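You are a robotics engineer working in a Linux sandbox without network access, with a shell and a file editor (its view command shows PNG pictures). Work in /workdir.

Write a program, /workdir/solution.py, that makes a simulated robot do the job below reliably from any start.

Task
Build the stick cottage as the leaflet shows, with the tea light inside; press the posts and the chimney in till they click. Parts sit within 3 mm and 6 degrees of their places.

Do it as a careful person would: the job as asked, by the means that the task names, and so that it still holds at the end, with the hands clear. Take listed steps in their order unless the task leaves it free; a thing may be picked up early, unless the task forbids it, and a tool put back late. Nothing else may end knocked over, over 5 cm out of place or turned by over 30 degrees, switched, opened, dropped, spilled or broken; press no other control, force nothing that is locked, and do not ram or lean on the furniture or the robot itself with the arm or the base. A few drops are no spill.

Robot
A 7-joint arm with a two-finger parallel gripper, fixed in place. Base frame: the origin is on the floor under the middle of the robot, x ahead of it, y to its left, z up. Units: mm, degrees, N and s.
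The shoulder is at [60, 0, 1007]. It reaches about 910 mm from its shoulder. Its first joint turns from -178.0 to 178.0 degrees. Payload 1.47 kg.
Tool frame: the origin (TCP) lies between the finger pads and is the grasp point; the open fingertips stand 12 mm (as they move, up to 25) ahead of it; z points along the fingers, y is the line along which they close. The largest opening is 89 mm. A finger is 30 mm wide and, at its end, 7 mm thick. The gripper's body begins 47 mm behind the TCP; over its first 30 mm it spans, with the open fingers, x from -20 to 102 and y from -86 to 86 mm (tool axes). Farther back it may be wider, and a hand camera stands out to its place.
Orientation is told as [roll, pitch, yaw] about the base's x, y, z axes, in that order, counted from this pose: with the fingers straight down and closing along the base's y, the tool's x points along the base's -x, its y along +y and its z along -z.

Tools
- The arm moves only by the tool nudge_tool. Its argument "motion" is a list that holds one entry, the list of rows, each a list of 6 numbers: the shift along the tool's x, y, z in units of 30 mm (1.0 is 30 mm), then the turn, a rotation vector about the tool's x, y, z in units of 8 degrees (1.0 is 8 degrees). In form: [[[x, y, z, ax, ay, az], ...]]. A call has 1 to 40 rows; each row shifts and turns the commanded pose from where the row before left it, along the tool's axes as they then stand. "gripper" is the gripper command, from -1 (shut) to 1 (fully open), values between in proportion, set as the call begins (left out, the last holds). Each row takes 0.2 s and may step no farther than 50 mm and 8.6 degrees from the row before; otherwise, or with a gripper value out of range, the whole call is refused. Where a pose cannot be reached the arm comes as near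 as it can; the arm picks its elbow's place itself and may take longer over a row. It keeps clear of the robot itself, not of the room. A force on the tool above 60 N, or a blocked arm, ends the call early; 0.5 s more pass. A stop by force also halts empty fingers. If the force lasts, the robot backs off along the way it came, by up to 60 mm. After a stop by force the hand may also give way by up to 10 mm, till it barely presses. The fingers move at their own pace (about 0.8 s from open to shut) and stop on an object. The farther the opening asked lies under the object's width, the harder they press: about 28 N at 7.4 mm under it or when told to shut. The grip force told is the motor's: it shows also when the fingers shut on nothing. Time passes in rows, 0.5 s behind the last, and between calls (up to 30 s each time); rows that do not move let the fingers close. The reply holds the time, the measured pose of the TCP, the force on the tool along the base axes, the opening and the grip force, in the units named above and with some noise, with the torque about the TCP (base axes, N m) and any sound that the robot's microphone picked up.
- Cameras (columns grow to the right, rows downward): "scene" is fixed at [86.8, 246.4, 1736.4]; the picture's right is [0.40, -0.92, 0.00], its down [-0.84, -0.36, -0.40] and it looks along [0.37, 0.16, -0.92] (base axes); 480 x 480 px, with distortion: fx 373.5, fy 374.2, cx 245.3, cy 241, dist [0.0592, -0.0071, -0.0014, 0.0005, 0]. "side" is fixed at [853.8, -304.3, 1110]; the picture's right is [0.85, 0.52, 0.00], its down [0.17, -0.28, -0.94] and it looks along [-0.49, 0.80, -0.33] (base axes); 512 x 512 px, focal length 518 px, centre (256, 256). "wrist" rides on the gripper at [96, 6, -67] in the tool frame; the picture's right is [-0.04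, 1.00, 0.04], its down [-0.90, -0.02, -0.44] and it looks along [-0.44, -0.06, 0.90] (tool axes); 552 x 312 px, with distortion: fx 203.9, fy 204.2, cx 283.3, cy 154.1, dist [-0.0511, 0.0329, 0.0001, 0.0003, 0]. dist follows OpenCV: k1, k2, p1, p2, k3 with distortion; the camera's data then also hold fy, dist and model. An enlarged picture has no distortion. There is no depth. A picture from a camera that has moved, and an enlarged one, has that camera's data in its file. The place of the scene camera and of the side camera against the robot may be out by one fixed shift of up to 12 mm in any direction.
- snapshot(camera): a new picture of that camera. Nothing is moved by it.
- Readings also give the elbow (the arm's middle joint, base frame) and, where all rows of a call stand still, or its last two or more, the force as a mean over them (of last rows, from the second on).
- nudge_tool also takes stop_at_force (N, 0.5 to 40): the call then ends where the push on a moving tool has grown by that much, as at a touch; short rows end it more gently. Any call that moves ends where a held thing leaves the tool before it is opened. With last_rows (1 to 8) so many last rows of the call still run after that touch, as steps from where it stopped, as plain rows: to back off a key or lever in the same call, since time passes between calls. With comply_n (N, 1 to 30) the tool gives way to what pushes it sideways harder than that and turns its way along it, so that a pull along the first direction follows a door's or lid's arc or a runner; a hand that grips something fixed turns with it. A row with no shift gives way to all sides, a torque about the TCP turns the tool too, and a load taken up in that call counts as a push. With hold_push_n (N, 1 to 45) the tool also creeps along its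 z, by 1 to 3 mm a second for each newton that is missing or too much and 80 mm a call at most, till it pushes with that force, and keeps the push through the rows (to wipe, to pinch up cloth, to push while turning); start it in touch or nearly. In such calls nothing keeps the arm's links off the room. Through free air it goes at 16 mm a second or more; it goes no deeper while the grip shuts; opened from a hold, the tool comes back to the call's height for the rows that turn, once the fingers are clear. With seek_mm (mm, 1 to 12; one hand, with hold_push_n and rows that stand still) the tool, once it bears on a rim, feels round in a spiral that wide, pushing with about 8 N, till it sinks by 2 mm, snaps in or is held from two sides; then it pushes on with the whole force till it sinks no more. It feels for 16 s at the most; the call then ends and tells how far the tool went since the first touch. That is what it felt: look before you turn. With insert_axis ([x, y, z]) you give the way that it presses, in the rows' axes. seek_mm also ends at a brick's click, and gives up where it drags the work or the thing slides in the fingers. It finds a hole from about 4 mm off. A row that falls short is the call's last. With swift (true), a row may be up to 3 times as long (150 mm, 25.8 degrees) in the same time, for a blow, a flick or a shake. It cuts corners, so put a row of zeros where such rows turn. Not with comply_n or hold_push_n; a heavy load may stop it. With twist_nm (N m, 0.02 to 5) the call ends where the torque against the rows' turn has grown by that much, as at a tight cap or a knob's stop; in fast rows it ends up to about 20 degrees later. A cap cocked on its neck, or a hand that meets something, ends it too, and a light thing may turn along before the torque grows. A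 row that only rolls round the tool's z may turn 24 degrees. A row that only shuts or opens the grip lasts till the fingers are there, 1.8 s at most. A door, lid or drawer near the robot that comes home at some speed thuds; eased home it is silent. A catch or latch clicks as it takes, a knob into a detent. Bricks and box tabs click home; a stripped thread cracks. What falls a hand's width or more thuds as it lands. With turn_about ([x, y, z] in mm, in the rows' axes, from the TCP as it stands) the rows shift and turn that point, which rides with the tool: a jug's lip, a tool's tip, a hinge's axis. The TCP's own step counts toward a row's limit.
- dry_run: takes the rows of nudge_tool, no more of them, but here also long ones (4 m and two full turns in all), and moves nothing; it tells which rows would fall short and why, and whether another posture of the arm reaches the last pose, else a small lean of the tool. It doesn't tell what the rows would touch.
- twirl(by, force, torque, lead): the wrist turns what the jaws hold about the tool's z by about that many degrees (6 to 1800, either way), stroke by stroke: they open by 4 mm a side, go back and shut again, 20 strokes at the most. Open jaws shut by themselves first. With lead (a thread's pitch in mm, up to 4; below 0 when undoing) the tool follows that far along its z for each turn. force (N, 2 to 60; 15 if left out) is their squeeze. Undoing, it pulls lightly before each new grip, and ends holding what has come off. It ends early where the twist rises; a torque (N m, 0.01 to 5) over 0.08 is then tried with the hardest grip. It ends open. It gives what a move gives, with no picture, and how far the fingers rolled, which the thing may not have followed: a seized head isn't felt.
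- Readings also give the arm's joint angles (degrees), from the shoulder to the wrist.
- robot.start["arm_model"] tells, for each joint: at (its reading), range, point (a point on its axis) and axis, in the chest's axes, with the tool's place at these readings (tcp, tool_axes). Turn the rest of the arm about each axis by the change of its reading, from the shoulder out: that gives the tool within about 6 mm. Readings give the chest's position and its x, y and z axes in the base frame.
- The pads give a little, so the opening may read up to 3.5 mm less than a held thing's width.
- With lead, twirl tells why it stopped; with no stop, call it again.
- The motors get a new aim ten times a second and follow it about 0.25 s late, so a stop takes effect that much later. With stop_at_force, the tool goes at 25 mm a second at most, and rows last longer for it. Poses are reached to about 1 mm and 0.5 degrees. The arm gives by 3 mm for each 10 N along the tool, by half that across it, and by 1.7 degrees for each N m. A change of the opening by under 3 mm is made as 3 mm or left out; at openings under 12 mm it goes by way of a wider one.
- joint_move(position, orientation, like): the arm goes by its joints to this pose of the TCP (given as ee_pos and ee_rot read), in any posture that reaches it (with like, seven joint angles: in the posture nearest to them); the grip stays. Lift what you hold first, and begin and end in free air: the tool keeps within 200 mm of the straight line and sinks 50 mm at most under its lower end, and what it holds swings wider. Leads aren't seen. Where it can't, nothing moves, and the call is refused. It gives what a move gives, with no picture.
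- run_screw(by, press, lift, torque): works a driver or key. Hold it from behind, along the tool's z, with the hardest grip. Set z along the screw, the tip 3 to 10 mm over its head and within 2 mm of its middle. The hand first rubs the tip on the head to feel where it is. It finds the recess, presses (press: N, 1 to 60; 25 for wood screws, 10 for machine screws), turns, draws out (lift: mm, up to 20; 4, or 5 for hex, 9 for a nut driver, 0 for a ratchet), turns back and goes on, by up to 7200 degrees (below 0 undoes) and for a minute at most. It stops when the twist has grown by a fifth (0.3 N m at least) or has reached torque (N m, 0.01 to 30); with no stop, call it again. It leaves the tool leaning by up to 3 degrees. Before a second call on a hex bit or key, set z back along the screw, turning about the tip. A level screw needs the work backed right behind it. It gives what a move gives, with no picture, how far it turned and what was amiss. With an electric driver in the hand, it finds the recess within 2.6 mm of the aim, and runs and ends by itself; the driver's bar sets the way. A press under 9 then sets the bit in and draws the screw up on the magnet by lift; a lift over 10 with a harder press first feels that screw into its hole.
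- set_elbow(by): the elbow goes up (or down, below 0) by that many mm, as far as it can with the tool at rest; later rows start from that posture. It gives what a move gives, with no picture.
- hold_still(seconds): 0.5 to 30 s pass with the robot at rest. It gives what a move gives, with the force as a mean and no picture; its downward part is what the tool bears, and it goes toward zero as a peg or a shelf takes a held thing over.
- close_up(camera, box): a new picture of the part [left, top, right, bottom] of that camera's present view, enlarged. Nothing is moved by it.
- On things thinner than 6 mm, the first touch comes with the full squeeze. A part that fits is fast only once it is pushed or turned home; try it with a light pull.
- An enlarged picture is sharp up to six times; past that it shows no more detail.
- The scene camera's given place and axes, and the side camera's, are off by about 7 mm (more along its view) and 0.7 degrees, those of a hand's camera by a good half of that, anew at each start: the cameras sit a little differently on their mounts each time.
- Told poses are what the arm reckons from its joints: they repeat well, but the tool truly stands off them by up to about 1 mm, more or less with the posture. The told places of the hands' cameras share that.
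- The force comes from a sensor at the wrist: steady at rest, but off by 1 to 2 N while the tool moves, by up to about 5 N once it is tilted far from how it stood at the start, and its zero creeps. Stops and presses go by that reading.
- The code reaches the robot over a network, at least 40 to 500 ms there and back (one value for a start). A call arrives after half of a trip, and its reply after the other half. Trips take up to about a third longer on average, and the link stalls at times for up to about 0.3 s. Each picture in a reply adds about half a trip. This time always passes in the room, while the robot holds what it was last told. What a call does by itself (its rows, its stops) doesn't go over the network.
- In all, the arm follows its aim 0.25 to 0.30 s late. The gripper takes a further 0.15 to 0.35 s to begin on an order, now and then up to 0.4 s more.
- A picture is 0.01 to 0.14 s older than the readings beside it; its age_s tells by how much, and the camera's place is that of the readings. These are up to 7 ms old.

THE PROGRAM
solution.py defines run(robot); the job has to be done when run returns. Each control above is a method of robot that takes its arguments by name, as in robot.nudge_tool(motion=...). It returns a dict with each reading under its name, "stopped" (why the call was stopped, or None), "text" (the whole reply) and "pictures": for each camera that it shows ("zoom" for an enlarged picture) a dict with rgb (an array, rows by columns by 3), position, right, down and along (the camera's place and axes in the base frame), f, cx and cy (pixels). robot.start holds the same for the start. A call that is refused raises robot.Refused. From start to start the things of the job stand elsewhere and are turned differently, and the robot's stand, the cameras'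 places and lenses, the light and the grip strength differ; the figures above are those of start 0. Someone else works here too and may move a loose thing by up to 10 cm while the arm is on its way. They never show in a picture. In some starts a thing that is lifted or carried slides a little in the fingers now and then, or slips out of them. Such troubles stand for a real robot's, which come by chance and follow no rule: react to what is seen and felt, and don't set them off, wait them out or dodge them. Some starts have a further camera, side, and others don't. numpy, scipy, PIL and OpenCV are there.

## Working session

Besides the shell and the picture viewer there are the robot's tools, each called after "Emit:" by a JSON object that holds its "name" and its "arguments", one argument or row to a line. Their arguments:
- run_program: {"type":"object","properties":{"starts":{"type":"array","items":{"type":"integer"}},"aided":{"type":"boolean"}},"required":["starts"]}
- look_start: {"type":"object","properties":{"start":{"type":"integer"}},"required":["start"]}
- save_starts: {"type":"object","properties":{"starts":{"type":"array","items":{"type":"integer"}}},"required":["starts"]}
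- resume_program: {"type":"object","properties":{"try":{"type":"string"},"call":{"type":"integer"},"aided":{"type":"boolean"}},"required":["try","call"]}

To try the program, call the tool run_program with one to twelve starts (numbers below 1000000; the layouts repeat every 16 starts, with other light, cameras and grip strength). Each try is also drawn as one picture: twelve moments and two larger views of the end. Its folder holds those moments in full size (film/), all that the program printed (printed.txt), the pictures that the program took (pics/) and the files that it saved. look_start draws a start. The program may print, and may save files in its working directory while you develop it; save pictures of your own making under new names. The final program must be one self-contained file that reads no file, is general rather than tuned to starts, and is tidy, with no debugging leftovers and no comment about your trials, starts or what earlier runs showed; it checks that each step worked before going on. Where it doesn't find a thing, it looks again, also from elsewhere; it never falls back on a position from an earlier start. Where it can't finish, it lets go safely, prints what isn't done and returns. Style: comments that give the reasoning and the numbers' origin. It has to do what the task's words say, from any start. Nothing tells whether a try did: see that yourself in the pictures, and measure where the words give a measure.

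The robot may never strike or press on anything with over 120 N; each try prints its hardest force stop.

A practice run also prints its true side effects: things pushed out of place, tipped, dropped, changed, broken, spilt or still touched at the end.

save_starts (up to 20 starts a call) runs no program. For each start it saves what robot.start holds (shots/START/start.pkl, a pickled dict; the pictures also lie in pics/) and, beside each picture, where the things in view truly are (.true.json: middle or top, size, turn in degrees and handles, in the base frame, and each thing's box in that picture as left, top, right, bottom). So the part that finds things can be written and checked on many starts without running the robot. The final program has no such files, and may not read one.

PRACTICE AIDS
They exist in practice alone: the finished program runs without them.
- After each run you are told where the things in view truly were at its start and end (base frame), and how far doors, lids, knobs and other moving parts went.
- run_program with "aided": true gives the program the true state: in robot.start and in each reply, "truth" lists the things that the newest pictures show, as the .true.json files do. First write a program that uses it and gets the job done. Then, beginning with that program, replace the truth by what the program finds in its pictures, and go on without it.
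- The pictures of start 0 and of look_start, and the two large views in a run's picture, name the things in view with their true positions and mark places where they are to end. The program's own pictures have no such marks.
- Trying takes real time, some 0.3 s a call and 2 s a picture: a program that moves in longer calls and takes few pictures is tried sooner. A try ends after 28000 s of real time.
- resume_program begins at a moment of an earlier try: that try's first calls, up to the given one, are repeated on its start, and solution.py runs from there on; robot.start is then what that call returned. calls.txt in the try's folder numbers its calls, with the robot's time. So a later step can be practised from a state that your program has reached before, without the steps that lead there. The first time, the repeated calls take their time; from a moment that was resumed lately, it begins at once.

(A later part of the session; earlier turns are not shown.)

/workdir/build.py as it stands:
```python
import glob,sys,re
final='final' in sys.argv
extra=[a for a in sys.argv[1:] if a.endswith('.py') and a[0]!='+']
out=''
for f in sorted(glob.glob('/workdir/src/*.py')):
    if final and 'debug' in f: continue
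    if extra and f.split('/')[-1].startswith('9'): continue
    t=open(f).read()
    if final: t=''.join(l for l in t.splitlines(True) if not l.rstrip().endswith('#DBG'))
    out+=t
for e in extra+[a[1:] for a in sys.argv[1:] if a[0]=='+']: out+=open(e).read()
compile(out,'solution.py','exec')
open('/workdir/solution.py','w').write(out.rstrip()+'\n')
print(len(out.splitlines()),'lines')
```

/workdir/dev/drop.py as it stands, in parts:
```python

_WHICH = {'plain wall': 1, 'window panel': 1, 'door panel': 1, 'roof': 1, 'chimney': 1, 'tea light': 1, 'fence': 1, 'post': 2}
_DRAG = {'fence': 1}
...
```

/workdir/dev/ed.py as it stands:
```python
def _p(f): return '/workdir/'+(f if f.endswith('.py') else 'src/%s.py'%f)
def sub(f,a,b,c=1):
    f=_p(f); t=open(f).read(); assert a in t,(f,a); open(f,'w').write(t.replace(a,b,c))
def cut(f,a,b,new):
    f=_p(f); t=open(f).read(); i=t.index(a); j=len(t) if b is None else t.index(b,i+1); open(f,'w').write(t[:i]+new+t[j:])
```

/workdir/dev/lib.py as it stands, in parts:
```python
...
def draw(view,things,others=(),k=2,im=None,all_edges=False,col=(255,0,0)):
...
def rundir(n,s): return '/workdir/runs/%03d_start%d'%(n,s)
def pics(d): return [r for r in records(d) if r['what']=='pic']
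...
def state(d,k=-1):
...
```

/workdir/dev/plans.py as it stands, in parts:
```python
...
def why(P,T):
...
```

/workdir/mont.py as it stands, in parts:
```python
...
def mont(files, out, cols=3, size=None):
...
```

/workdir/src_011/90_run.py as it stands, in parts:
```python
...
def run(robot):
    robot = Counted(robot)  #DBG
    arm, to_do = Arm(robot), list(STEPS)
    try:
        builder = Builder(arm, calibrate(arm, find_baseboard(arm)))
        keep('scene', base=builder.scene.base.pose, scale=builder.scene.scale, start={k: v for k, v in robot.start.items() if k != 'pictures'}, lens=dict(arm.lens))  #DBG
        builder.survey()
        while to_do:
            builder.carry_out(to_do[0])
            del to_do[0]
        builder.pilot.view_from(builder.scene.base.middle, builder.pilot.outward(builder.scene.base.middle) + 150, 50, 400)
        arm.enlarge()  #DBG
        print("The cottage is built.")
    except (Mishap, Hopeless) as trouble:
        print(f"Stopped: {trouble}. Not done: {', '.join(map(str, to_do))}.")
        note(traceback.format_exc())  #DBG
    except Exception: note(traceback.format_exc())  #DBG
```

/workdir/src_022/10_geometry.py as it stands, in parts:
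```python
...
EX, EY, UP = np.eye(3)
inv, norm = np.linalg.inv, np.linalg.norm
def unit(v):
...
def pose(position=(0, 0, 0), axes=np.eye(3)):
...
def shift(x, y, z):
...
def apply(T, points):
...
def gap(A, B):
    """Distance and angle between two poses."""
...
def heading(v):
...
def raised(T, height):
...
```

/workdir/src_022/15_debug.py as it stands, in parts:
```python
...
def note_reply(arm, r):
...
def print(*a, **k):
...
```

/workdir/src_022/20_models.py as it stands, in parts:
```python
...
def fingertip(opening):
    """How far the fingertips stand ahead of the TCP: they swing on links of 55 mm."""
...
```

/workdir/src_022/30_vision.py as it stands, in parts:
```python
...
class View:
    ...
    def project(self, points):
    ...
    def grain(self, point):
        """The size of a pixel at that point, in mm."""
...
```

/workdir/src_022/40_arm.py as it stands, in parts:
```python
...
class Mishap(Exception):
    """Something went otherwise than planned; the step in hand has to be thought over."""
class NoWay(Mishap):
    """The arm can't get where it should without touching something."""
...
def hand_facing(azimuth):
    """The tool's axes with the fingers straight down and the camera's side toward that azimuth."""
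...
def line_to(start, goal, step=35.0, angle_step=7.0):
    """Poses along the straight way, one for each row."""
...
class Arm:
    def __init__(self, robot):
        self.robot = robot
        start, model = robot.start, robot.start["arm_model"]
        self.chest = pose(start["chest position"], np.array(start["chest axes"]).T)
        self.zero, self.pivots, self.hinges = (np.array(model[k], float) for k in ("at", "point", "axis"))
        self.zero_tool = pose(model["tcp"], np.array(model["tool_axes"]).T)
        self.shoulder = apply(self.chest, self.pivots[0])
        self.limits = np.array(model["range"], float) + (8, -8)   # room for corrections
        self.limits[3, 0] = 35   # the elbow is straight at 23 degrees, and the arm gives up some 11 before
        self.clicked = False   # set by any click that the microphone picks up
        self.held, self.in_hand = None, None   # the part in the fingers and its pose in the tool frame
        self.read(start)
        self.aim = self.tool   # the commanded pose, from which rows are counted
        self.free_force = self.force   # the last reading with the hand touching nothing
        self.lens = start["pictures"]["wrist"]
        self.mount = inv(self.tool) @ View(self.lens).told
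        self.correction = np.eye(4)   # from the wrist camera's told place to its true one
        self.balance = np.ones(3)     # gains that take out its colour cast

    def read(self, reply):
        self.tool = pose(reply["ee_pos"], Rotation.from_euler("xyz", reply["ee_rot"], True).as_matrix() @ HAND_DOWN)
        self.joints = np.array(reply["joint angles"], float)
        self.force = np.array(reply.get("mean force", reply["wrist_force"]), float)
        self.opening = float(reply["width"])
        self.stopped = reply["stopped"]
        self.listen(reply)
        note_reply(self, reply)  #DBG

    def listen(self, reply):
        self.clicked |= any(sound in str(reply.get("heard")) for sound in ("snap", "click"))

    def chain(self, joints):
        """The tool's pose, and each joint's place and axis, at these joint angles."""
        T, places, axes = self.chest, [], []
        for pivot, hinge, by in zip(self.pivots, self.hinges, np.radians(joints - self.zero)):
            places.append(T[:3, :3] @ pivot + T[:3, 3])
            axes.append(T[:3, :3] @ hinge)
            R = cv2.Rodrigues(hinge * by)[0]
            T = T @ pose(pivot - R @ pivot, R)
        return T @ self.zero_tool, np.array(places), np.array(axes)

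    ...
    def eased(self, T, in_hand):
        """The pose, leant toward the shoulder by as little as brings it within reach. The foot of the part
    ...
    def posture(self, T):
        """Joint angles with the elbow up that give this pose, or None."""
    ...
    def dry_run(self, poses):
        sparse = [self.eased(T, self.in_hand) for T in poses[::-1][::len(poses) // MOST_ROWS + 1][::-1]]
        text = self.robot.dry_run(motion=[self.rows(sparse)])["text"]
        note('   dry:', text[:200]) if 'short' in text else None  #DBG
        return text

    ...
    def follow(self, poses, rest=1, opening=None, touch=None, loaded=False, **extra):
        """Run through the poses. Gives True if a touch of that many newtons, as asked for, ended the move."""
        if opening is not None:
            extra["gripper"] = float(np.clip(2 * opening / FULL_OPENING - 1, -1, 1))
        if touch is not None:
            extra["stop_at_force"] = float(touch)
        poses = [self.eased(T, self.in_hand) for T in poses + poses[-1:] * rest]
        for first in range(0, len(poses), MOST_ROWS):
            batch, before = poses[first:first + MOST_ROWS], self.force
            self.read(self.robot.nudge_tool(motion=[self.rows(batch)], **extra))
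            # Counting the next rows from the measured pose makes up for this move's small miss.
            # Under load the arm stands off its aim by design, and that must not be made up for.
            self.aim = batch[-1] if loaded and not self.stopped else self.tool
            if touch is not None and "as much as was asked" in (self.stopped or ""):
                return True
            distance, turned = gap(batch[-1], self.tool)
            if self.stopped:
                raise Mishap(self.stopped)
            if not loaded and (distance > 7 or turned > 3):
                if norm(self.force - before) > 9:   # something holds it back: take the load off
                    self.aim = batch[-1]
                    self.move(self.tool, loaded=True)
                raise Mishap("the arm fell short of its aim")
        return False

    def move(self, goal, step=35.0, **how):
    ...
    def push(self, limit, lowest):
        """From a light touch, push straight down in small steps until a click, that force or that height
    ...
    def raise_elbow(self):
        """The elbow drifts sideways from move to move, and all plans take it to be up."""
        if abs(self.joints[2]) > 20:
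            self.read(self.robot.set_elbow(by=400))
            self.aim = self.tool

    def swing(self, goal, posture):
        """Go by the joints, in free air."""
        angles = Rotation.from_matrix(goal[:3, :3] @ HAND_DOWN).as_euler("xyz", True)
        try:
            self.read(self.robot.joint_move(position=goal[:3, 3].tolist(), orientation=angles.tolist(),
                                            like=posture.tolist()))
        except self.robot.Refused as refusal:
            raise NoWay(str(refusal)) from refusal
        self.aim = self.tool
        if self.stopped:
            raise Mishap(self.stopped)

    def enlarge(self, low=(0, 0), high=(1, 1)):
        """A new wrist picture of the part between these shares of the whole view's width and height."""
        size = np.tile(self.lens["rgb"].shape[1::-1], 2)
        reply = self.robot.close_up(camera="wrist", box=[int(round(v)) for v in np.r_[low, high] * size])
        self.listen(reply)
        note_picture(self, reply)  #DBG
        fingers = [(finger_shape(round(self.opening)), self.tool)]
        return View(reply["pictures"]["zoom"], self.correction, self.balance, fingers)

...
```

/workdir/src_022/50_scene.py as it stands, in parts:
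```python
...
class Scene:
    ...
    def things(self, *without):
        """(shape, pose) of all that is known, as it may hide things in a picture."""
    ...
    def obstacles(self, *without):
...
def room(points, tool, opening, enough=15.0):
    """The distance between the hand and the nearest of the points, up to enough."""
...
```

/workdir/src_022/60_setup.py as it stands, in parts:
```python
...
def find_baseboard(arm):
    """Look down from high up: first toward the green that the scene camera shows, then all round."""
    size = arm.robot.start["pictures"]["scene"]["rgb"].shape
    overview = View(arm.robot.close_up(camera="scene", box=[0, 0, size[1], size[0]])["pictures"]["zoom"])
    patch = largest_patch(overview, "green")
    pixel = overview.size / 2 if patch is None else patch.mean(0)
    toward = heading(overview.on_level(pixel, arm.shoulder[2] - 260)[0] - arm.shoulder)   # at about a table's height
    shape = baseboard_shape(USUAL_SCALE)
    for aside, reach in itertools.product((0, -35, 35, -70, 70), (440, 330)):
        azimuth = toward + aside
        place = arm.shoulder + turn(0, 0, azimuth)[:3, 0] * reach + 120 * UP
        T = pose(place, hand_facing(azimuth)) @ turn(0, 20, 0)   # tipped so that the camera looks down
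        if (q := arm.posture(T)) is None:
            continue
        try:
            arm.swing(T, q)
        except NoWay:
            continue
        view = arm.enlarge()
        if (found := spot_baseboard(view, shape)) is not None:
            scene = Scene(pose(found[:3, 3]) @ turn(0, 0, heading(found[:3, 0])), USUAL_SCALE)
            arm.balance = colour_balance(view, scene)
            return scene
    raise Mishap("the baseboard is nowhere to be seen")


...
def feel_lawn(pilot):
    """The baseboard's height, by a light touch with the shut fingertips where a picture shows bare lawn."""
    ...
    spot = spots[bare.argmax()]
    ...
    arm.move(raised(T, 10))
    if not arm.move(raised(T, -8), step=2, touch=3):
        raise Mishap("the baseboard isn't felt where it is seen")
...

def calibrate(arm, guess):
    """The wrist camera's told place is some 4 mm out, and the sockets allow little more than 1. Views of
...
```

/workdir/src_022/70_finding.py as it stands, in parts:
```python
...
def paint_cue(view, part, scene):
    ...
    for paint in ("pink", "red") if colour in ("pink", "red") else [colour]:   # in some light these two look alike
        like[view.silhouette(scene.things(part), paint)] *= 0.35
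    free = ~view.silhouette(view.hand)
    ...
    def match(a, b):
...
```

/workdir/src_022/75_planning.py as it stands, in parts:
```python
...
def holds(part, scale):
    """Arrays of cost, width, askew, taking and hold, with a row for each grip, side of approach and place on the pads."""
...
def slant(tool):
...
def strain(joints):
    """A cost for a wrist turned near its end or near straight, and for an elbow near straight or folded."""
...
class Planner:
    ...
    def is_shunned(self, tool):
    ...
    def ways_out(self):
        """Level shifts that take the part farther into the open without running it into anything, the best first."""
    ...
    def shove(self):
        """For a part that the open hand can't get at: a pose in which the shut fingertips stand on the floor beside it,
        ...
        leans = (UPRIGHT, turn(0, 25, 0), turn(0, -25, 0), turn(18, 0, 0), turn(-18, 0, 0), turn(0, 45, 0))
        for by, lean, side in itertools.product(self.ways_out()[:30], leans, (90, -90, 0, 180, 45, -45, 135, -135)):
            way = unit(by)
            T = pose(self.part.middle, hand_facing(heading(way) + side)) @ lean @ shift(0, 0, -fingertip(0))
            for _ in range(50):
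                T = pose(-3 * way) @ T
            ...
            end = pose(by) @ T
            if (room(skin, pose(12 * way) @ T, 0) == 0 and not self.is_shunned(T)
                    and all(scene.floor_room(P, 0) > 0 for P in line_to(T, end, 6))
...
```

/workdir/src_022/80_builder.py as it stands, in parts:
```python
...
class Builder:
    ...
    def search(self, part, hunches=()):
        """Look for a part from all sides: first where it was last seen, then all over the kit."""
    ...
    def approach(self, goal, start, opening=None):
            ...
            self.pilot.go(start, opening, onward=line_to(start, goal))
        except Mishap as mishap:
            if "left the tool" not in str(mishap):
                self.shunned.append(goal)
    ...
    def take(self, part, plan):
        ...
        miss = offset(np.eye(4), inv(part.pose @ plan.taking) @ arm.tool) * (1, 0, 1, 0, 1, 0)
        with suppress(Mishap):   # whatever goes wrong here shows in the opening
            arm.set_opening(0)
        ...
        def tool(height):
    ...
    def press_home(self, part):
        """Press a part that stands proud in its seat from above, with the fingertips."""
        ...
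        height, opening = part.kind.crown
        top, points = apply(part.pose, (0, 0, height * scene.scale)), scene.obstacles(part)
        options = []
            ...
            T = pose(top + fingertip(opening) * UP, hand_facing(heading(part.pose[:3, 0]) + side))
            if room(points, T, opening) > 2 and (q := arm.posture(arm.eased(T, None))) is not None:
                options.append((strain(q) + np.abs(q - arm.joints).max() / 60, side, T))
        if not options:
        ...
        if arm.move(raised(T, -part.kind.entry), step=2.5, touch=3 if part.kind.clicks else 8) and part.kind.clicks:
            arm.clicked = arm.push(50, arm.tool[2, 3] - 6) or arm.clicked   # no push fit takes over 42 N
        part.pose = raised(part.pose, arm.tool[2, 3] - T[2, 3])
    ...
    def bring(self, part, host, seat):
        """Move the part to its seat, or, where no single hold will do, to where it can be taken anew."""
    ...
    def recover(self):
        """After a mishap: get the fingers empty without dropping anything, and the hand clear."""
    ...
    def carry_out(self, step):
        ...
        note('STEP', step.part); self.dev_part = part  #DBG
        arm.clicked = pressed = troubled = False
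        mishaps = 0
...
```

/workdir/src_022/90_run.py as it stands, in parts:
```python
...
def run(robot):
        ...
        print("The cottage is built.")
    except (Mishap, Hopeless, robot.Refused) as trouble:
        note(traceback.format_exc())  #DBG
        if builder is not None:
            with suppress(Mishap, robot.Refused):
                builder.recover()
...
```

```bash
cd /workdir && awk '/^      \.11[5-9][0-9] |^      \.12[0-2][0-9] /{p=1} /^      \.1230 /{exit} p' runs/022_start328/log.txt | grep -v "^      pic\|shown" | sed 's/  */ /g' | cut -c1-200 | sed -n 18,80p
```

```text
 evidence 0.58
hold [ 0.5 -0.02 0.5 0.08 -0. 0.03]
 .1170 t1674/2244 [495.9, 356.7, 957.6] [0.0, 0.4, -160.2] F [ 0.9 -0.1 -0.8] w 18.50 q [41, 18, -2, 95, 0, 66, 18] 
host [-2.3 -1.79 0. -0. -0. -0.04] 0.21
 .1172 t1676/2246 [496.9, 356.3, 952.2] [0.0, 0.4, -160.2] F [ 1. -0.3 -1.1] w 18.50 q [41, 18, -2, 95, 0, 65, 18] 
 .1173 t1678/2250 [497.1, 355.8, 942.3] [0.0, 0.9, -159.6] F [ 0.8 -0.2 0.3] w 18.50 q [41, 18, -2, 97, 0, 63, 18] stopped in row 7: the force on the tool changed by as much as was asked; the commande
lowered [ 0.92 -0.58 1.57]
 .1174 t1679/2253 [497.2, 355.9, 942.3] [0.0, 0.9, -159.6] F [-0. -1.1 3.1] w 18.50 q [41, 18, -2, 97, 0, 63, 18] 
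 .1175 t1680/2257 [497.1, 355.8, 942.3] [-0.1, 1.2, -159.6] F [ 0.5 -0.5 6.9] w 18.50 q [41, 18, -2, 98, 0, 62, 18] 
 .1176 t1682/2260 [497.1, 355.8, 942.2] [-0.1, 1.5, -159.6] F [ 0.2 -1.3 12.2] w 18.50 q [41, 18, -2, 98, 0, 62, 18] 
 .1177 t1683/2263 [497.3, 355.9, 940.4] [0.0, 0.6, -159.6] F [ 1.3 -0.2 12.9] w 18.50 q [41, 18, -2, 97, 0, 63, 18] 
 .1178 t1684/2266 [497.1, 355.8, 936.6] [0.3, 1.3, -159.5] F [ 2.1 0.1 12.7] w 17.90 q [41, 18, -2, 98, 0, 61, 18] 
 .1179 t1686/2269 [497.0, 355.7, 936.6] [0.2, 1.2, -159.5] F [1.4 0. 0.2] w 17.90 q [41, 18, -2, 98, 0, 61, 18] 
 .1180 t1687/2272 [497.0, 355.7, 936.6] [0.2, 1.2, -159.5] F [ 1.2 -0.3 0. ] w 28.30 q [41, 18, -2, 98, 0, 61, 18] 
 .1182 t1689/2274 [496.9, 355.7, 991.8] [0.2, 1.2, -159.5] F [ 1.2 -0.1 0.1] w 28.30 q [41, 16, -2, 92, 0, 70, 18] 
confirm [-0.43 -0.87 0.94 -0.05 0.36 0.15] 0.86
sits [-0.39 -0.86 0.94] 0.37
 .1185 t1692/2276 [496.0, 355.9, 980.3] [-0.1, 0.1, -145.1] F [ 1. -0.2 0.4] w 28.30 q [39, 17, 0, 92, 0, 69, 4] 
 .1186 t1694/2277 [495.9, 355.9, 980.3] [-0.1, 0.1, -145.1] F [ 1.1 -0.2 0.4] w 0.00 q [39, 17, 0, 92, 0, 69, 4] 
 .1187 t1695/2278 [495.8, 355.5, 967.2] [-0.1, 0.1, -145.1] F [ 1. -0.4 0.3] w 0.00 q [39, 17, 0, 94, 0, 67, 4] 
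 .1188 t1697/2281 [496.3, 355.7, 955.6] [0.0, 0.1, -144.6] F [ 1.2 -0.1 1. ] w 0.00 q [39, 18, 0, 95, 0, 66, 3] stopped in row 8: the force on the tool changed by as much as was asked; the commanded p
 .1189 t1699/2285 [496.4, 355.8, 955.6] [-0.1, 0.2, -144.6] F [ 0.4 -0.8 3.6] w 0.00 q [39, 18, 0, 95, 0, 66, 3] 
 .1190 t1700/2288 [496.2, 355.8, 955.5] [0.3, 0.2, -144.6] F [ 0.9 -0.1 6.9] w 0.00 q [39, 18, 0, 95, 0, 66, 4] 
 .1191 t1701/2291 [496.2, 355.8, 955.4] [0.0, 0.4, -144.6] F [ 0.6 -0.9 11.8] w 0.00 q [39, 18, 0, 95, 0, 65, 3] 
 .1192 t1703/2294 [496.5, 355.7, 955.4] [-0.2, 0.2, -144.6] F [-0.2 -0.4 15.1] w 0.00 q [39, 18, 0, 95, 0, 66, 3] 
 .1193 t1704/2297 [496.4, 356.0, 955.3] [0.3, 0.4, -144.6] F [-0.7 -1.6 20.4] w 0.00 q [39, 18, 0, 95, 0, 65, 4] 
 .1194 t1705/2300 [496.3, 355.7, 955.2] [0.0, 0.6, -144.6] F [ 0.2 -0.7 24. ] w 0.00 q [39, 18, 0, 96, 0, 65, 3] 
 .1195 t1706/2303 [496.5, 355.7, 955.1] [-0.2, 0.4, -144.7] F [ 0.3 -0.7 28.5] w 0.00 q [39, 18, 0, 95, 0, 65, 3] 
 .1196 t1708/2306 [496.4, 355.9, 955.1] [0.0, 0.3, -144.7] F [ 0.7 -0.8 32.2] w 0.00 q [39, 18, 0, 95, 0, 65, 3] 
 .1197 t1709/2309 [496.2, 355.7, 955.1] [0.0, 0.6, -144.7] F [ 1.4 -0.1 36.1] w 0.00 q [39, 18, 0, 95, 0, 65, 3] 
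 .1198 t1710/2312 [496.6, 355.8, 954.8] [0.0, 0.1, -144.3] F [ 0.7 -0.6 40.7] w 0.00 q [39, 18, 0, 95, 0, 66, 3] 
 .1199 t1712/2315 [496.6, 355.8, 954.9] [-0.1, 0.4, -144.8] F [ 0.2 -1.3 45.1] w 0.00 q [39, 18, 0, 95, 0, 65, 3] 
 .1200 t1713/2318 [496.6, 355.8, 954.9] [-0.1, 0.3, -144.3] F [ 0.6 0.1 48.5] w 0.00 q [39, 18, 0, 95, 0, 65, 3] 
 .1201 t1715/2323 [497.2, 356.5, 955.8] [0.0, 0.2, -144.9] F [ 1.4 -0.5 51.1] w 0.00 q [39, 18, 0, 95, 0, 66, 4] stopped in row 3: the arm was blocked; the commanded pose is now the measured one {'sto
MISHAP stopped in row 3: the arm was blocked; the commanded pose is now the measured one
sits [-0.39 -0.86 0.94] 0.37
PLAN chimney True 0.00 slant 0.18 0.29 askew 0.00 short 0 w 18.04
 .1205 t1718/2328 [497.1, 355.7, 993.7] [-0.1, 0.4, -144.9] F [ 0.7 -0.1 0.1] w 0.00 q [38, 17, 0, 90, 0, 71, 4] {'stops so far': 1}
 .1206 t1720/2330 [495.9, 355.4, 995.4] [-0.2, 0.0, -159.8] F [1. 0. 0.2] w 36.00 q [40, 17, -1, 90, 0, 72, 18] {'stops so far': 1}
confirm [ 0.15 0.42 0.09 -0.11 -0.04 0.42] 0.83
 .1208 t1722/2331 [496.7, 356.8, 981.6] [-0.1, -0.1, -159.7] F [1.2 0.2 0.9] w 36.00 q [40, 17, -1, 91, 0, 70, 18] {'stops so far': 1}
 .1209 t1724/2333 [496.0, 355.3, 939.2] [-0.1, -0.2, -159.3] F [ 0.9 -0.6 0.2] w 36.00 q [39, 19, 0, 96, 0, 64, 18] {'stops so far': 1}
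confirm [ 0.14 -0.38 0.13 -0.26 0.06 0.14] 0.80
 .1211 t1727/2337 [496.0, 355.3, 939.4] [-0.1, -0.2, -159.3] F [ 0.8 -0.2 0.1] w 17.90 q [39, 19, 0, 96, 0, 64, 18] {'stops so far': 1}
 .1212 t1729/2340 [496.2, 355.1, 969.5] [-0.1, -0.2, -159.3] F [ 1. -0.2 -1.2] w 17.90 q [39, 17, 0, 93, 0, 68, 18] {'stops so far': 1}
 .1214 t1731/2342 [495.2, 356.5, 968.7] [0.1, 0.5, -160.0] F [ 1. 0. -1.4] w 17.90 q [40, 17, 0, 94, 0, 67, 19] {'stops so far': 1}
 evidence 0.64
hold [ 0.01 -0.09 0.01 0.25 -0. 0.04]
 .1216 t1733/2345 [495.9, 355.7, 953.8] [0.1, 0.4, -160.1] F [ 0.7 -0.4 -1.1] w 17.90 q [39, 18, 0, 96, 0, 65, 19] {'stops so far': 1}
host [-0.93 -0.64 0. -0. -0. -0.03] 0.19
 .1218 t1735/2347 [496.1, 357.1, 949.9] [0.4, -0.2, -160.0] F [ 0.9 -0.1 -1.1] w 17.90 q [40, 19, 0, 95, 0, 66, 19] {'stops so far': 1}
 .1219 t1736/2348 [495.6, 355.7, 949.7] [0.1, 0.4, -160.0] F [ 0.9 -0.2 -1.3] w 17.90 q [39, 18, 0, 96, 0, 64, 19] {'stops so far': 1}
 .1220 t1738/2350 [495.7, 356.9, 949.5] [0.1, 0.4, -160.0] F [ 0.6 -0.2 -1.3] w 17.90 q [39, 18, 0, 96, 0, 64, 19] {'stops so far': 1}
 .1221 t1740/2353 [495.7, 357.0, 939.4] [0.1, 0.5, -160.0] F [ 0.6 -0.5 -0.1] w 17.90 q [39, 18, 0, 97, 0, 63, 19] stopped in row 7: the force on the tool changed by as much as was asked; the commande
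lowered [0. 0.8 1.36]
 .1222 t1741/2356 [495.8, 357.0, 939.3] [0.1, 0.5, -160.0] F [-0.1 -1.1 2.9] w 17.90 q [39, 18, 0, 97, 0, 63, 19] {'stops so far': 1}
 .1223 t1742/2359 [495.7, 356.9, 939.3] [0.0, 0.8, -160.0] F [ 0.4 -0.6 6.7] w 17.90 q [39, 18, 0, 97, 0, 62, 19] {'stops so far': 1}
 .1224 t1744/2362 [495.9, 357.1, 939.2] [0.1, 0.8, -160.0] F [-1.5 -2.1 12. ] w 17.90 q [39, 18, 0, 97, 0, 62, 19] {'stops so far': 1}
 .1225 t1745/2365 [495.7, 356.9, 937.4] [-0.1, 0.6, -160.0] F [ 1.1 -0.2 12.6] w 17.90 q [39, 18, 0, 97, 0, 62, 19] {'stops so far': 1}
 .1226 t1746/2368 [495.2, 356.6, 934.1] [-0.1, 0.6, -160.0] F [ 1.9 0.7 13. ] w 17.90 q [39, 18, 0, 98, 0, 62, 19] {'stops so far': 1}
 .1227 t1748/2371 [495.2, 356.7, 934.1] [0.0, 0.5, -160.0] F [ 1. -0.3 0.3] w 17.90 q [39, 18, 0, 98, 0, 62, 19] {'stops so far': 1}
 .1228 t1749/2373 [495.2, 356.7, 934.1] [0.0, 0.5, -160.0] F [ 0.8 -0.5 0. ] w 28.30 q [39, 18, 0, 98, 0, 62, 19] {'stops so far': 1}
```

```bash
cd /workdir && f=runs/022_start328/log.txt; grep -n "heard" $f | sed 's/  */ /g' | awk '{print $1,$2,$NF}' | tr '\n' ' '; echo; awk '/^STEP roof/{p=1} p' $f | grep -E "^(host|sits|confirm|lowered|MISHAP|PLAN|STEP|inspect|SLID)|heard" | sed 's/  */ /g' | cut -c1-110 | head -90
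```

```text
309: .182 'thud'} 444: .273 'snap'} 489: .307 'snap'} 528: .334 'snap'} 567: .361 'snap'} 695: .456 'thud'} 902: .619 'thud'} 1463: .1016 'thud'} 1513: .1055 'thud'} 1641: .1153 'snap'} 
STEP roof
PLAN roof True 0.48 slant 0.23 0.04 askew 0.00 short 0 w 13.29
confirm [-0.01 -1.03 -0.67 -0.09 -0.25 -0.05] 0.92
confirm [-0.14 0.06 -0.09 -0.03 0.03 -0.01] 0.90
MISHAP DROPPED
PLAN roof True 3.53 slant 16.61 15.04 askew 0.00 short 0 w 13.29
confirm [ 0.5 -0.43 0.05 0.04 -0.37 -0.05] 0.83
confirm [-0.11 0.01 0.15 -0.01 0.03 0.01] 0.86
host [-0.32 0.67 0. 0. -0. 0.02] 0.58
lowered [ 0.88 -0.05 -0.1 ]
confirm [ 0.84 -0.16 -0.12 0.15 -0.21 -0.22] 0.88
sits [ 0.72 -0.25 -0.12] 0.33
inspect post [ 0.1 -0.25 0. 0.02 0.01 -0.01]
inspect post [-0.53 0.47 0. -0.01 -0.02 -0.02]
inspect post [-0.58 1.58 0.04 0.14 0.01 0.21]
inspect post [-0.08 1.43 0.04 0.14 0.1 -0.09]
inspect tea light [0. 0. 0. 0. 0. 0.]
inspect plain wall [0. 0. 0. 0. 0. 0.]
inspect window panel [ 0.27 0.88 0.08 -0. 0.02 0.03]
inspect window panel [-0.26 1.02 0. -0.08 -0.03 0.08]
inspect door panel [-0. 1.26 0.02 -0.02 -0.02 0.06]
inspect roof [-0.16 1.22 0.56 0.23 0.13 0.05]
STEP chimney
PLAN chimney False 5.88 slant 5.13 5.00 askew 0.00 short 0 w 18.04
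confirm [-0.01 -0.66 -0.15 -0.08 -0.28 0.28] 0.92
confirm [ 0.21 -0.21 0.28 -0.15 -0.52 0.09] 0.96
 .1016 t1464/1988 [637.5, 140.6, 951.8] [0.5, 4.7, 176.5] F [0.8 0.1 0.1] w 28.90 q [18, 21, -4, 92, 0, 61, 17
MISHAP DROPPED
PLAN chimney False 65.85 slant 28.73 65.00 askew 0.00 short 0 w 15.19
confirm [-0.27 -0.99 0.3 0.1 -0.24 -0.38] 0.88
confirm [-0.7 -0.01 0.53 0.21 -0.33 -0.75] 0.82
 .1055 t1514/2041 [753.1, 72.0, 933.6] [-0.4, -28.8, -31.9] F [0.5 0.4 0.1] w 0.00 q [-1, 33, 16, 85, -39, 47,
MISHAP stopped in row 5: the held thing left the tool; the commanded pose is now the measured one
PLAN chimney False 66.27 slant 30.11 65.00 askew 0.00 short 0 w 15.19
confirm [-0. 0.02 0.25 -0.04 0.03 -0.05] 0.89
confirm [-0.07 0.39 0.34 0.04 0.05 0.11] 0.92
host [0. 0. 0. 0. 0. 0.] 0.00
lowered [ 0.72 -0.08 -1.02]
confirm [ 0.61 -0.31 -1.37 -0.05 -0.09 0.84] 0.95
PLAN chimney True 34.04 slant 55.10 30.01 askew 0.00 short 0 w 18.04
confirm [-0.82 0.69 -0.12 0.01 0.12 -0.03] 0.93
confirm [ 0.06 -0. 0.08 0.03 0.29 0.03] 0.94
host [-0.02 -0.18 0.01 -0. -0. -0.03] 0.74
lowered [-0.16 -0.66 2.51]
confirm [-0.06 -0.43 2.38 0.53 0.29 0.09] 0.90
sits [-0.03 -0.5 2.38] 0.60
 .1153 t1652/2219 [496.9, 356.2, 955.3] [-0.3, 0.1, 125.0] F [ 0.6 -0.4 26.7] w 0.00 q [50, 18, -13, 95, 4, 66
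confirm [ 0.03 0.08 1.2 0.44 0.25 -0.04] 0.76
sits [ 0.04 -0.48 2.39] 1.11
PLAN chimney True 0.01 slant 1.19 0.29 askew 0.00 short 0 w 18.04
confirm [ 0.49 1.11 -0.06 -0.43 0.04 -0.23] 0.83
confirm [-0.35 -0.3 -0.66 -0.37 0.06 -0. ] 0.89
host [-2.3 -1.79 0. -0. -0. -0.04] 0.21
lowered [ 0.92 -0.58 1.57]
confirm [-0.43 -0.87 0.94 -0.05 0.36 0.15] 0.86
sits [-0.39 -0.86 0.94] 0.37
MISHAP stopped in row 3: the arm was blocked; the commanded pose is now the measured one
sits [-0.39 -0.86 0.94] 0.37
PLAN chimney True 0.00 slant 0.18 0.29 askew 0.00 short 0 w 18.04
confirm [ 0.15 0.42 0.09 -0.11 -0.04 0.42] 0.83
confirm [ 0.14 -0.38 0.13 -0.26 0.06 0.14] 0.80
host [-0.93 -0.64 0. -0. -0. -0.03] 0.19
lowered [0. 0.8 1.36]
confirm [-0.59 0.55 0.78 -0.07 0.11 0.47] 0.84
sits [-0.57 0.56 0.78] 0.13
MISHAP stopped in row 3: the arm was blocked; the commanded pose is now the measured one
sits [-0.57 0.56 0.78] 0.13
PLAN chimney True 0.00 slant 0.16 0.29 askew 0.00 short 0 w 18.04
confirm [ 0.2 0.42 0.07 -0.04 0.03 0.57] 0.82
confirm [ 0.04 -0.01 0.1 -0.07 0.17 0.87] 0.89
host [-1.29 -0.19 0. 0. -0. -0. ] 0.13
lowered [-0.94 -0.08 0.94]
confirm [-0.98 0.49 1.04 -0.08 0.05 0.59] 0.91
sits [-0.98 0.5 1.04] 0.09
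MISHAP stopped in row 3: the arm was blocked; the commanded pose is now the measured one
sits [-0.98 0.5 1.04] 0.09
PLAN chimney True 0.00 slant 0.21 0.29 askew 0.00 short 0 w 18.04
confirm [ 0.36 0.65 0.02 -0.1 0.1 0.44] 0.83
confirm [-0.07 -0.14 -0.3 0.17 0.27 0.62] 0.86
host [-1.28 -0.3 0. -0. -0. 0.01] 0.19
lowered [0.7 0.43 9.46]
host [-1.12 -0.75 0. 0. -0. -0. ] 0.16
lowered [0.74 0.2 9.76]
host [-1.23 -1.15 0. 0. 0. -0.01] 0.18
lowered [-2.3 -0.6 9.66]
host [-1.21 -1.27 0. -0. -0. 0. ] 0.17
lowered [1.58 1. 9.66]
host [-0.89 -0.65 0. 0. 0. -0.01] 0.16
lowered [ 0.52 -0.38 9.66]
host [-1.07 -0.74 0. -0. -0. 0. ] 0.12
```

```bash
cd /workdir && cat > /tmp/t.py <<'E'
import sys; sys.path.insert(0,'/workdir/dev')
from lib import *
P=pics(rundir(22,328)); last={}
for p in P[330:]:
    for t in p['truth'] or []:
        if t['name'] in('chimney','stick roof'):
            k=(tuple(t['centre']),t['tilt'])
            if last.get(t['name'])!=k and t['centre'][2]<935 and t['centre'][2]>850: print(p['n'],t['name'][:7],t['centre'],t['tilt'],t['yaw'])
            last[t['name']]=k
E
python3 /tmp/t.py; grep -n -E "\.(1170|1182|1216|1327|1402) " -A2 runs/022_start328/log.txt | grep pic
```

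```text
330 stick r [506.0, 340.0, 877.0] 7 -55.0
336 stick r [495.0, 356.0, 903.0] 0 -55.0
337 stick r [495.0, 356.0, 889.0] 0 -55.0
338 stick r [496.0, 356.0, 872.0] 0 -55.0
387 chimney [494.0, 358.0, 929.0] 2 90.0
388 stick r [495.0, 356.0, 872.0] 0 -55.0
388 chimney [495.0, 356.0, 915.0] 0 90.0
390 chimney [495.0, 356.0, 914.0] 0 90.0
393 stick r [496.0, 356.0, 901.0] 1 -55.0
394 stick r [494.0, 355.0, 888.0] 1 -55.0
394 chimney [494.0, 356.0, 929.0] 1 90.0
395 stick r [495.0, 355.0, 872.0] 0 -55.0
395 chimney [495.0, 355.0, 914.0] 0 89.0
399 stick r [495.0, 357.0, 902.0] 1 -56.0
400 stick r [496.0, 356.0, 887.0] 1 -56.0
400 chimney [496.0, 356.0, 928.0] 1 88.0
401 stick r [495.0, 357.0, 872.0] 0 -55.0
401 chimney [495.0, 357.0, 914.0] 0 88.0
405 stick r [496.0, 356.0, 901.0] 1 -56.0
406 stick r [496.0, 356.0, 888.0] 1 -57.0
406 chimney [496.0, 356.0, 929.0] 1 86.0
407 stick r [494.0, 356.0, 872.0] 0 -56.0
407 chimney [494.0, 356.0, 914.0] 0 87.0
409 stick r [495.0, 357.0, 872.0] 0 -56.0
409 chimney [495.0, 357.0, 914.0] 0 87.0
411 stick r [496.0, 356.0, 902.0] 1 -57.0
412 stick r [496.0, 357.0, 888.0] 1 -57.0
412 chimney [495.0, 356.0, 930.0] 1 86.0
413 stick r [496.0, 357.0, 902.0] 0 -57.0
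414 stick r [496.0, 356.0, 888.0] 1 -57.0
414 chimney [495.0, 356.0, 929.0] 1 85.0
415 stick r [496.0, 356.0, 902.0] 0 -57.0
416 stick r [496.0, 356.0, 888.0] 0 -57.0
416 chimney [496.0, 356.0, 929.0] 0 86.0
417 stick r [494.0, 355.0, 902.0] 0 -57.0
418 stick r [496.0, 356.0, 888.0] 0 -57.0
418 chimney [495.0, 356.0, 929.0] 0 86.0
419 stick r [497.0, 356.0, 902.0] 0 -57.0
420 stick r [496.0, 356.0, 888.0] 0 -57.0
420 chimney [496.0, 356.0, 929.0] 0 85.0
421 stick r [496.0, 355.0, 902.0] 0 -57.0
422 stick r [495.0, 355.0, 888.0] 0 -57.0
422 chimney [495.0, 356.0, 929.0] 0 86.0
423 stick r [494.0, 356.0, 902.0] 0 -57.0
424 stick r [495.0, 355.0, 888.0] 1 -57.0
424 chimney [495.0, 356.0, 929.0] 1 85.0
425 stick r [492.0, 355.0, 902.0] 0 -57.0
426 stick r [495.0, 356.0, 887.0] 0 -57.0
426 chimney [495.0, 356.0, 929.0] 0 85.0
1667-      pic 394
1681-      pic 396
1725-      pic 400
```

```bash
cd /workdir && export OMP_NUM_THREADS=1 OPENBLAS_NUM_THREADS=1 && cat dev/wh.py | head -20; python3 dev/wh.py 22:326:post 22:331:post | cut -c1-900; grep -n "searched" runs/022_start326/log.txt | head -4; python3 - <<'E'
import re
for s in (326,331):
  for l in open('/workdir/runs/022_start%d/log.txt'%s):
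    m=re.match(r' +pic (\d+)',l)
    if m: n=int(m.group(1))
    if l.startswith('searched') and n<130: print(s,n,l[:20])
E
```

```text
import sys,re; sys.path.insert(0,'/workdir/dev')
from lib import *
for a in sys.argv[1:]:
    n,s,name=a.split(':'); d=rundir(int(n),int(s)); sc=scene_of(d); print(a)
    for l in open(d+'/log.txt'):
        m=re.match(r' +\.(\d+) ',l)
        if m: c=m.group(1)
        m=re.match(r' +pic (\d+)',l)
        if m: k=m.group(1)
        if name in l and l.startswith('searched') and '[' in l and float(re.search(r'-?\d\.\d\d',l).group())>.45: print('  ',c,'pic',k,l[9:l.index('[')],apply(inv(sc.kit),[float(x) for x in l[l.index('[')+1:l.index(']')].split()]).round())
        elif name in l and l.startswith(('DRAG','PLAN')): print('  ',c,re.sub(' +',' ',l.strip()))
22:326:post
   118 PLAN post True 1.13 slant 0.20 0.01 askew 0.00 short 0 w 15.30
   159 pic 78 post 0.80  [-128. -201.   -1.]
   159 PLAN post True 45.68 slant 45.13 45.01 askew 0.00 short 0 w 15.30
   201 pic 96 post 0.52  [-212. -109.   52.]
   226 pic 112 post 0.53  [-311. -119.   50.]
   252 pic 128 post 0.54  [-212. -110.   51.]
   361 pic 192 post 0.54  [-262. -130.   49.]
   534 PLAN post True 0.94 slant 0.26 0.01 askew 0.00 short 0 w 15.30
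   715 pic 393 post 0.51  [-262. -130.   50.]
   744 pic 409 post 0.52  [-310. -119.   50.]
   769 pic 425 post 0.53  [-262. -130.   50.]
   945 PLAN post True 0.88 slant 0.22 0.01 askew 0.00 short 0 w 15.30
   1138 pic 639 post 0.52  [-310. -119.   50.]
   1338 PLAN post True 0.46 slant 0.18 0.02 askew 0.00 short 0 w 15.30
22:331:post
   115 PLAN post True 2.96 slant 0.34 0.00 askew 0.00 short 0 w 15.09
   159 pic 78 post 0.71  [-165.   19.    8.]
   159 PLAN post True 2.99 slant 0.24 0.00 askew 0.00 short 0 w 15.09
   194 PLAN post True 2.02 slant 0.12 0.01 askew 0.00 short 0 w 15.09
   220 PLAN post True 0.47 slant 0.32 0.01 askew 0.00 short 0 w 15.09
335:searched post 0.80 [194.53 389.65 728.73]
430:searched post 0.52 [189.86 513.89 782.  ]
505:searched post 0.53 [108.57 570.59 779.23]
581:searched post 0.54 [189.92 513.72 781.07]
326 78 searched post 0.80 [
326 96 searched post 0.52 [
326 112 searched post 0.53 [
326 128 searched post 0.54 [
331 78 searched post 0.71 [
```

```bash
cd /workdir && export OMP_NUM_THREADS=1 OPENBLAS_NUM_THREADS=1 && cat > /tmp/t.py <<'E'
import sys; sys.path.insert(0,'/workdir/dev')
from plans import *
d=rundir(22,331); arm,sc,part,goal=state(d,1); P=Planner(arm,sc,part)
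print(apply(inv(sc.kit)@part.pose,[(0,0,-10),(0,0,89)]).round(),apply(inv(sc.kit),arm.shoulder).round(),why(P,part.pose))
print([ (w@sc.kit[:3,:3])[:2].round() for w in P.ways_out()[:30]])
Q=pics(d); V=sorted([v for v in map(view_of,Q[63:79]) if v.holds(v.project(part.middle),20)],key=lambda v:v.grain(part.middle))[:3]
mont([draw(v,[(part.shape,part.pose)],sc.things(part),k=1) for v in V],'/workdir/v/show.png',3)
E
python3 /tmp/t.py
```

```text
[[-117.   15.    8.]
 [-215.   24.    8.]] [  26. -598.  268.] ang 5610 reach 1172 berth 12 self 0 post 0 []
[array([20., 40.]), array([-25.,  38.]), array([-33.,  30.]), array([  37., -114.]), array([30., 33.]), array([ 9., 44.]), array([-14.,  43.]), array([-2., 45.]), array([-71.,  36.]), array([-40.,  20.]), array([ 25., -76.]), array([  4., -80.]), array([38., 25.]), array([  66., -101.]), array([-16., -78.]), array([-60.,  53.]), array([-44.,   9.]), array([ 44., -67.]), array([-117.,   25.]), array([-107.,   54.]), array([-78.,  16.]), array([   6., -120.]), array([43., 14.]), array([-36., -71.]), array([45.,  2.]), array([-44.,  67.]), array([76., 25.]), array([67., 44.]), array([ 89., -80.]), array([-45.,  -2.])]
```

View /workdir/v/show.png

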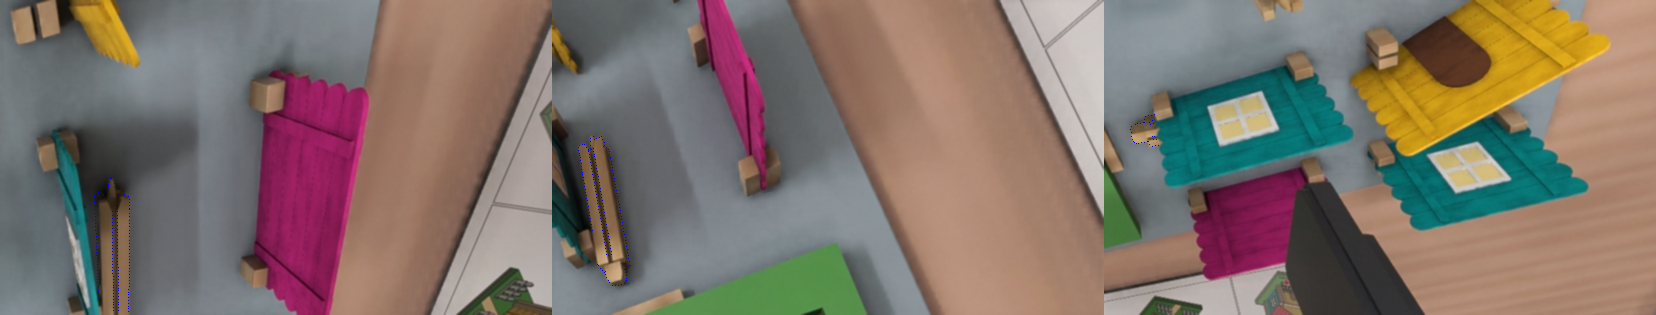

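```bash
cd /workdir && export OMP_NUM_THREADS=1 OPENBLAS_NUM_THREADS=1 && python3 - <<'E'
import sys; sys.path.insert(0,'dev')
from ed import *
sub('75_planning','''        for by, lean, side in itertools.product(self.ways_out()[:30], leans, (90, -90, 0, 180, 45, -45, 135, -135)):
            way = unit(by)
            T = pose(self.part.middle, hand_facing(heading(way) + side)) @ lean @ shift(0, 0, -fingertip(0))
''','''        sides = (90, -90, 0, 180, 45, -45, 135, -135)
        # Where its middle can't be pushed, a push on one end swings that out.
        for share, by, lean, side in itertools.product((50, 1, 99), self.ways_out()[:30], leans, sides):
            way, across = unit(by), unit(np.cross(UP, by))
            aim = self.part.middle + across * np.percentile((skin - self.part.middle) @ across, share)
            T = pose(aim, hand_facing(heading(way) + side)) @ lean @ shift(0, 0, -fingertip(0))
''')
sub('70_finding',"paint)] *= 0.35","paint)] *= 0.3")
E
cat > /tmp/t.py <<'E'
import sys; sys.path.insert(0,'/workdir/dev')
from plans import *
for k in (1,-1):
    d=rundir(22,331); arm,sc,part,goal=state(d,k); P=Planner(arm,sc,part); t0=time.time(); r=P.shove()
    print(time.time()-t0, r and (apply(inv(sc.kit)@r[0],(0,0,24)).round(),(r[1]@sc.kit[:3,:3]).round(),slant(r[0])))
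E
python3 /tmp/t.py; grep -B12 "^Traceback" runs/022_start332/log.txt | sed 's/  */ /g' | cut -c1-170
```

```text
12.898736953735352 (array([-108.,   11.,   12.]), array([-33.,  30.,  -0.]), np.float64(18.000000000000007))
16.601141929626465 (array([-102.,   11.,   14.]), array([-40.,  20.,  -0.]), np.float64(18.000000000000007))
inspect post [ 0.29 -0.13 0.04 -0.08 0.06 -0.07]
inspect tea light [-0.26 -0.17 0.02 0.05 -0.04 -0. ]
 shown 1.00
 shown 1.00
inspect plain wall [ 0.25 0.14 0.01 -0.04 -0.02 0.25]
 shown 0.93
 shown 0.93
inspect window panel [ 0.05 0.36 0.09 0.14 0.1 -0.13]
 shown 0.95
 shown 0.88
STEP window panel
PLAN window panel True 2.38 slant 1.05 0.02 askew 0.00 short 0 w 2.27
Traceback (most recent call last):
```

```bash
cd /workdir && export OMP_NUM_THREADS=1 OPENBLAS_NUM_THREADS=1 && python3 - <<'E'
import sys; sys.path.insert(0,'dev')
from ed import *
sub('75_planning',"room(skin, pose(12 * way) @ T, 0) == 0","room(skin, pose(12 * way + 2 * UP) @ T, 0) == 0")
# arm: refusals become mishaps, rows never too long
sub('40_arm','''    def read(self, reply):
''','''    def call(self, control, **arguments):
        try:
            reply = getattr(self.robot, control)(**arguments)
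        except self.robot.Refused as refusal:
            raise NoWay(str(refusal)) from refusal
        self.clicked |= any(sound in str(reply.get("heard")) for sound in ("snap", "click"))
        return reply

    def read(self, reply):
''')
cut('40_arm',"        self.listen(reply)\n        note_reply","    def chain(","        note_reply(self, reply)  #DBG\n\n")
sub('40_arm','self.robot.dry_run(motion','self.call("dry_run", motion')
sub('40_arm','self.robot.nudge_tool(motion','self.call("nudge_tool", motion')
sub('40_arm','self.robot.set_elbow(by','self.call("set_elbow", by')
cut('40_arm',"        try:\n            self.read(self.robot.joint_move","        self.aim = self.tool\n        if self.stopped:\n            raise Mishap(self.stopped)\n\n    def enlarge",'''        self.read(self.call("joint_move", position=goal[:3, 3].tolist(), orientation=angles.tolist(), like=posture.tolist()))
''')
sub('40_arm','self.robot.close_up(camera','self.call("close_up", camera')
sub('40_arm',"        self.listen(reply)\n","")
sub('40_arm','''        poses = [self.eased(T, self.in_hand) for T in poses + poses[-1:] * rest]
''','''        poses = [self.eased(T, self.in_hand) for T in poses + poses[-1:] * rest]
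        poses = [T for a, b in zip([self.aim] + poses, poses) for T in line_to(a, b, 46, 8)]   # a row's limits, less a margin
''')
sub('60_setup','arm.robot.close_up(camera','arm.call("close_up", camera')
cut('60_setup',"    if not arm.move(raised(T, -8), step=2, touch=3):","def calibrate",'''    felt = arm.move(raised(T, -8), step=2, touch=3)
    height = arm.tool[2, 3] - fingertip(0)
    arm.move(raised(T, 130))
    if not felt:
        raise Mishap("the baseboard isn't felt where it is seen")
    return height


''')
sub('90_run',"except (Mishap, Hopeless, robot.Refused) as","except (Mishap, Hopeless) as")
sub('90_run',"suppress(Mishap, robot.Refused)","suppress(Mishap)")
cut('80_builder',"        arm.clicked = pressed = troubled = False","            except Mishap as mishap:\n                print(",'''        arm.clicked = troubled = False
        mishaps = presses = 0
        for _ in range(24):
            try:
                if troubled:
                    self.recover()
                if part.pose is None:
                    self.search(part, [host.pose @ seat, part.last_seen])
                troubled = False
                # A part that happens to fall into its seat is taken out and set in like any other.
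                proud = np.inf if part.fallen else self.proud(part, host.pose @ seat)
                # A click is surer than the eye, and what has clicked must not be pulled at again.
                home = arm.clicked and gap(part.pose, host.pose @ seat)[0] < 10 if part.kind.clicks else proud < 2
                if home or (presses >= 2 and proud < 2.7):
                    if part.kind.clicks and not home:
                        print(f"{step}: it bears the full push, but no click was heard")
                    part.seated, self.used[step] = True, part
                    return mishaps
                presses += 1
                if not (proud < np.inf and presses <= 2 and self.press_home(part)):   # else it is taken out again
                    presses = 0
                    self.bring(part, host, seat)
''')
E
grep -n "listen\|robot\." src/[4-9]*.py; sed -n '/def carry_out/,/def inspect/p' src/80_builder.py
```

```text
src/40_arm.py:39:        start, model = robot.start, robot.start["arm_model"]
src/40_arm.py:59:        except self.robot.Refused as refusal:
src/60_setup.py:31:    size = arm.robot.start["pictures"]["scene"]["rgb"].shape
src/90_run.py:34:        keep('scene', base=builder.scene.base.pose, scale=builder.scene.scale, start={k: v for k, v in robot.start.items() if k != 'pictures'}, lens=dict(arm.lens))  #DBG
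    def carry_out(self, step):
        """Work at a step until its part is seen to sit. Gives the number of mishaps on the way."""
        arm, scene, self.shunned = self.arm, self.scene, []
        host = next(p for p in (scene.base, *scene.parts) if p.name == step.host)
        seat = pose(np.array(step.place) * scene.scale) @ turn(0, 0, step.yaw)
        part, *spares = sorted((p for p in scene.parts if p.name == step.part and not p.seated),
                               key=lambda p: 0 if p.pose is None else gap(p.pose, host.pose @ seat)[0])
        note('STEP', step.part); self.dev_part = part  #DBG
        arm.clicked = troubled = False
        mishaps = presses = 0
        for _ in range(24):
            try:
                if troubled:
                    self.recover()
                if part.pose is None:
                    self.search(part, [host.pose @ seat, part.last_seen])
                troubled = False
                # A part that happens to fall into its seat is taken out and set in like any other.
                proud = np.inf if part.fallen else self.proud(part, host.pose @ seat)
                # A click is surer than the eye, and what has clicked must not be pulled at again.
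                home = arm.clicked and gap(part.pose, host.pose @ seat)[0] < 10 if part.kind.clicks else proud < 2
                if home or (presses >= 2 and proud < 2.7):
                    if part.kind.clicks and not home:
                        print(f"{step}: it bears the full push, but no click was heard")
                    part.seated, self.used[step] = True, part
                    return mishaps
                presses += 1
                if not (proud < np.inf and presses <= 2 and self.press_home(part)):   # else it is taken out again
                    presses = 0
                    self.bring(part, host, seat)
            except Mishap as mishap:
                print(f"{step}: {mishap}; trying again")
                troubled, mishaps = True, mishaps + 1
                note('MISHAP', mishap)  #DBG
            except Hopeless:
                if not spares:
                    raise
                part, *spares = spares   # once the others of its kind are gone, this one may lie open
                note('MISHAP sibling')  #DBG
        raise Hopeless(f"the {part.name} won't go into its place")

    def inspect(self):
```

```bash
cd /workdir && export OMP_NUM_THREADS=1 OPENBLAS_NUM_THREADS=1 && python3 - <<'E'
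import sys; sys.path.insert(0,'dev')
from ed import *
sub('80_builder',"            arm.clicked = arm.push(50, arm.tool[2, 3] - 6) or arm.clicked   # no push fit takes over 42 N",
"""            with suppress(Mishap):   # far out, the arm gives up a little sooner
                arm.push(47, arm.tool[2, 3] - 6)   # no push fit takes over 42 N""")
cut('80_builder',"                presses += 1\n","            except Mishap as mishap:\n                print(",'''                if proud < np.inf and presses < 2 and self.press_home(part):
                    presses += 1
                else:   # also where pressing hasn't helped
                    presses = 0
                    self.bring(part, host, seat)
''')
sub('80_builder',"""        top, points = apply(part.pose, (0, 0, height * scene.scale)), scene.obstacles(part)""","""        top, planner = apply(part.pose, (0, 0, height * scene.scale)), Planner(arm, scene, part, self.shunned)""")
sub('80_builder',"""            if room(points, T, opening) > 2 and (q := arm.posture(arm.eased(T, None))) is not None:
                options.append((strain(q) + np.abs(q - arm.joints).max() / 60, side, T))""","""            if room(planner.points, T, opening) > 2 and (q := arm.posture(arm.eased(T, None))) is not None:
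                options.append((strain(q) + np.abs(q - arm.joints).max() / 60 + 100 * planner.is_shunned(T), side, T))""")
E
sed -i "s/'post': 2}/'post': 1}/" dev/drop.py; python3 build.py +dev/drop.py
```

```text
2235 lines
```

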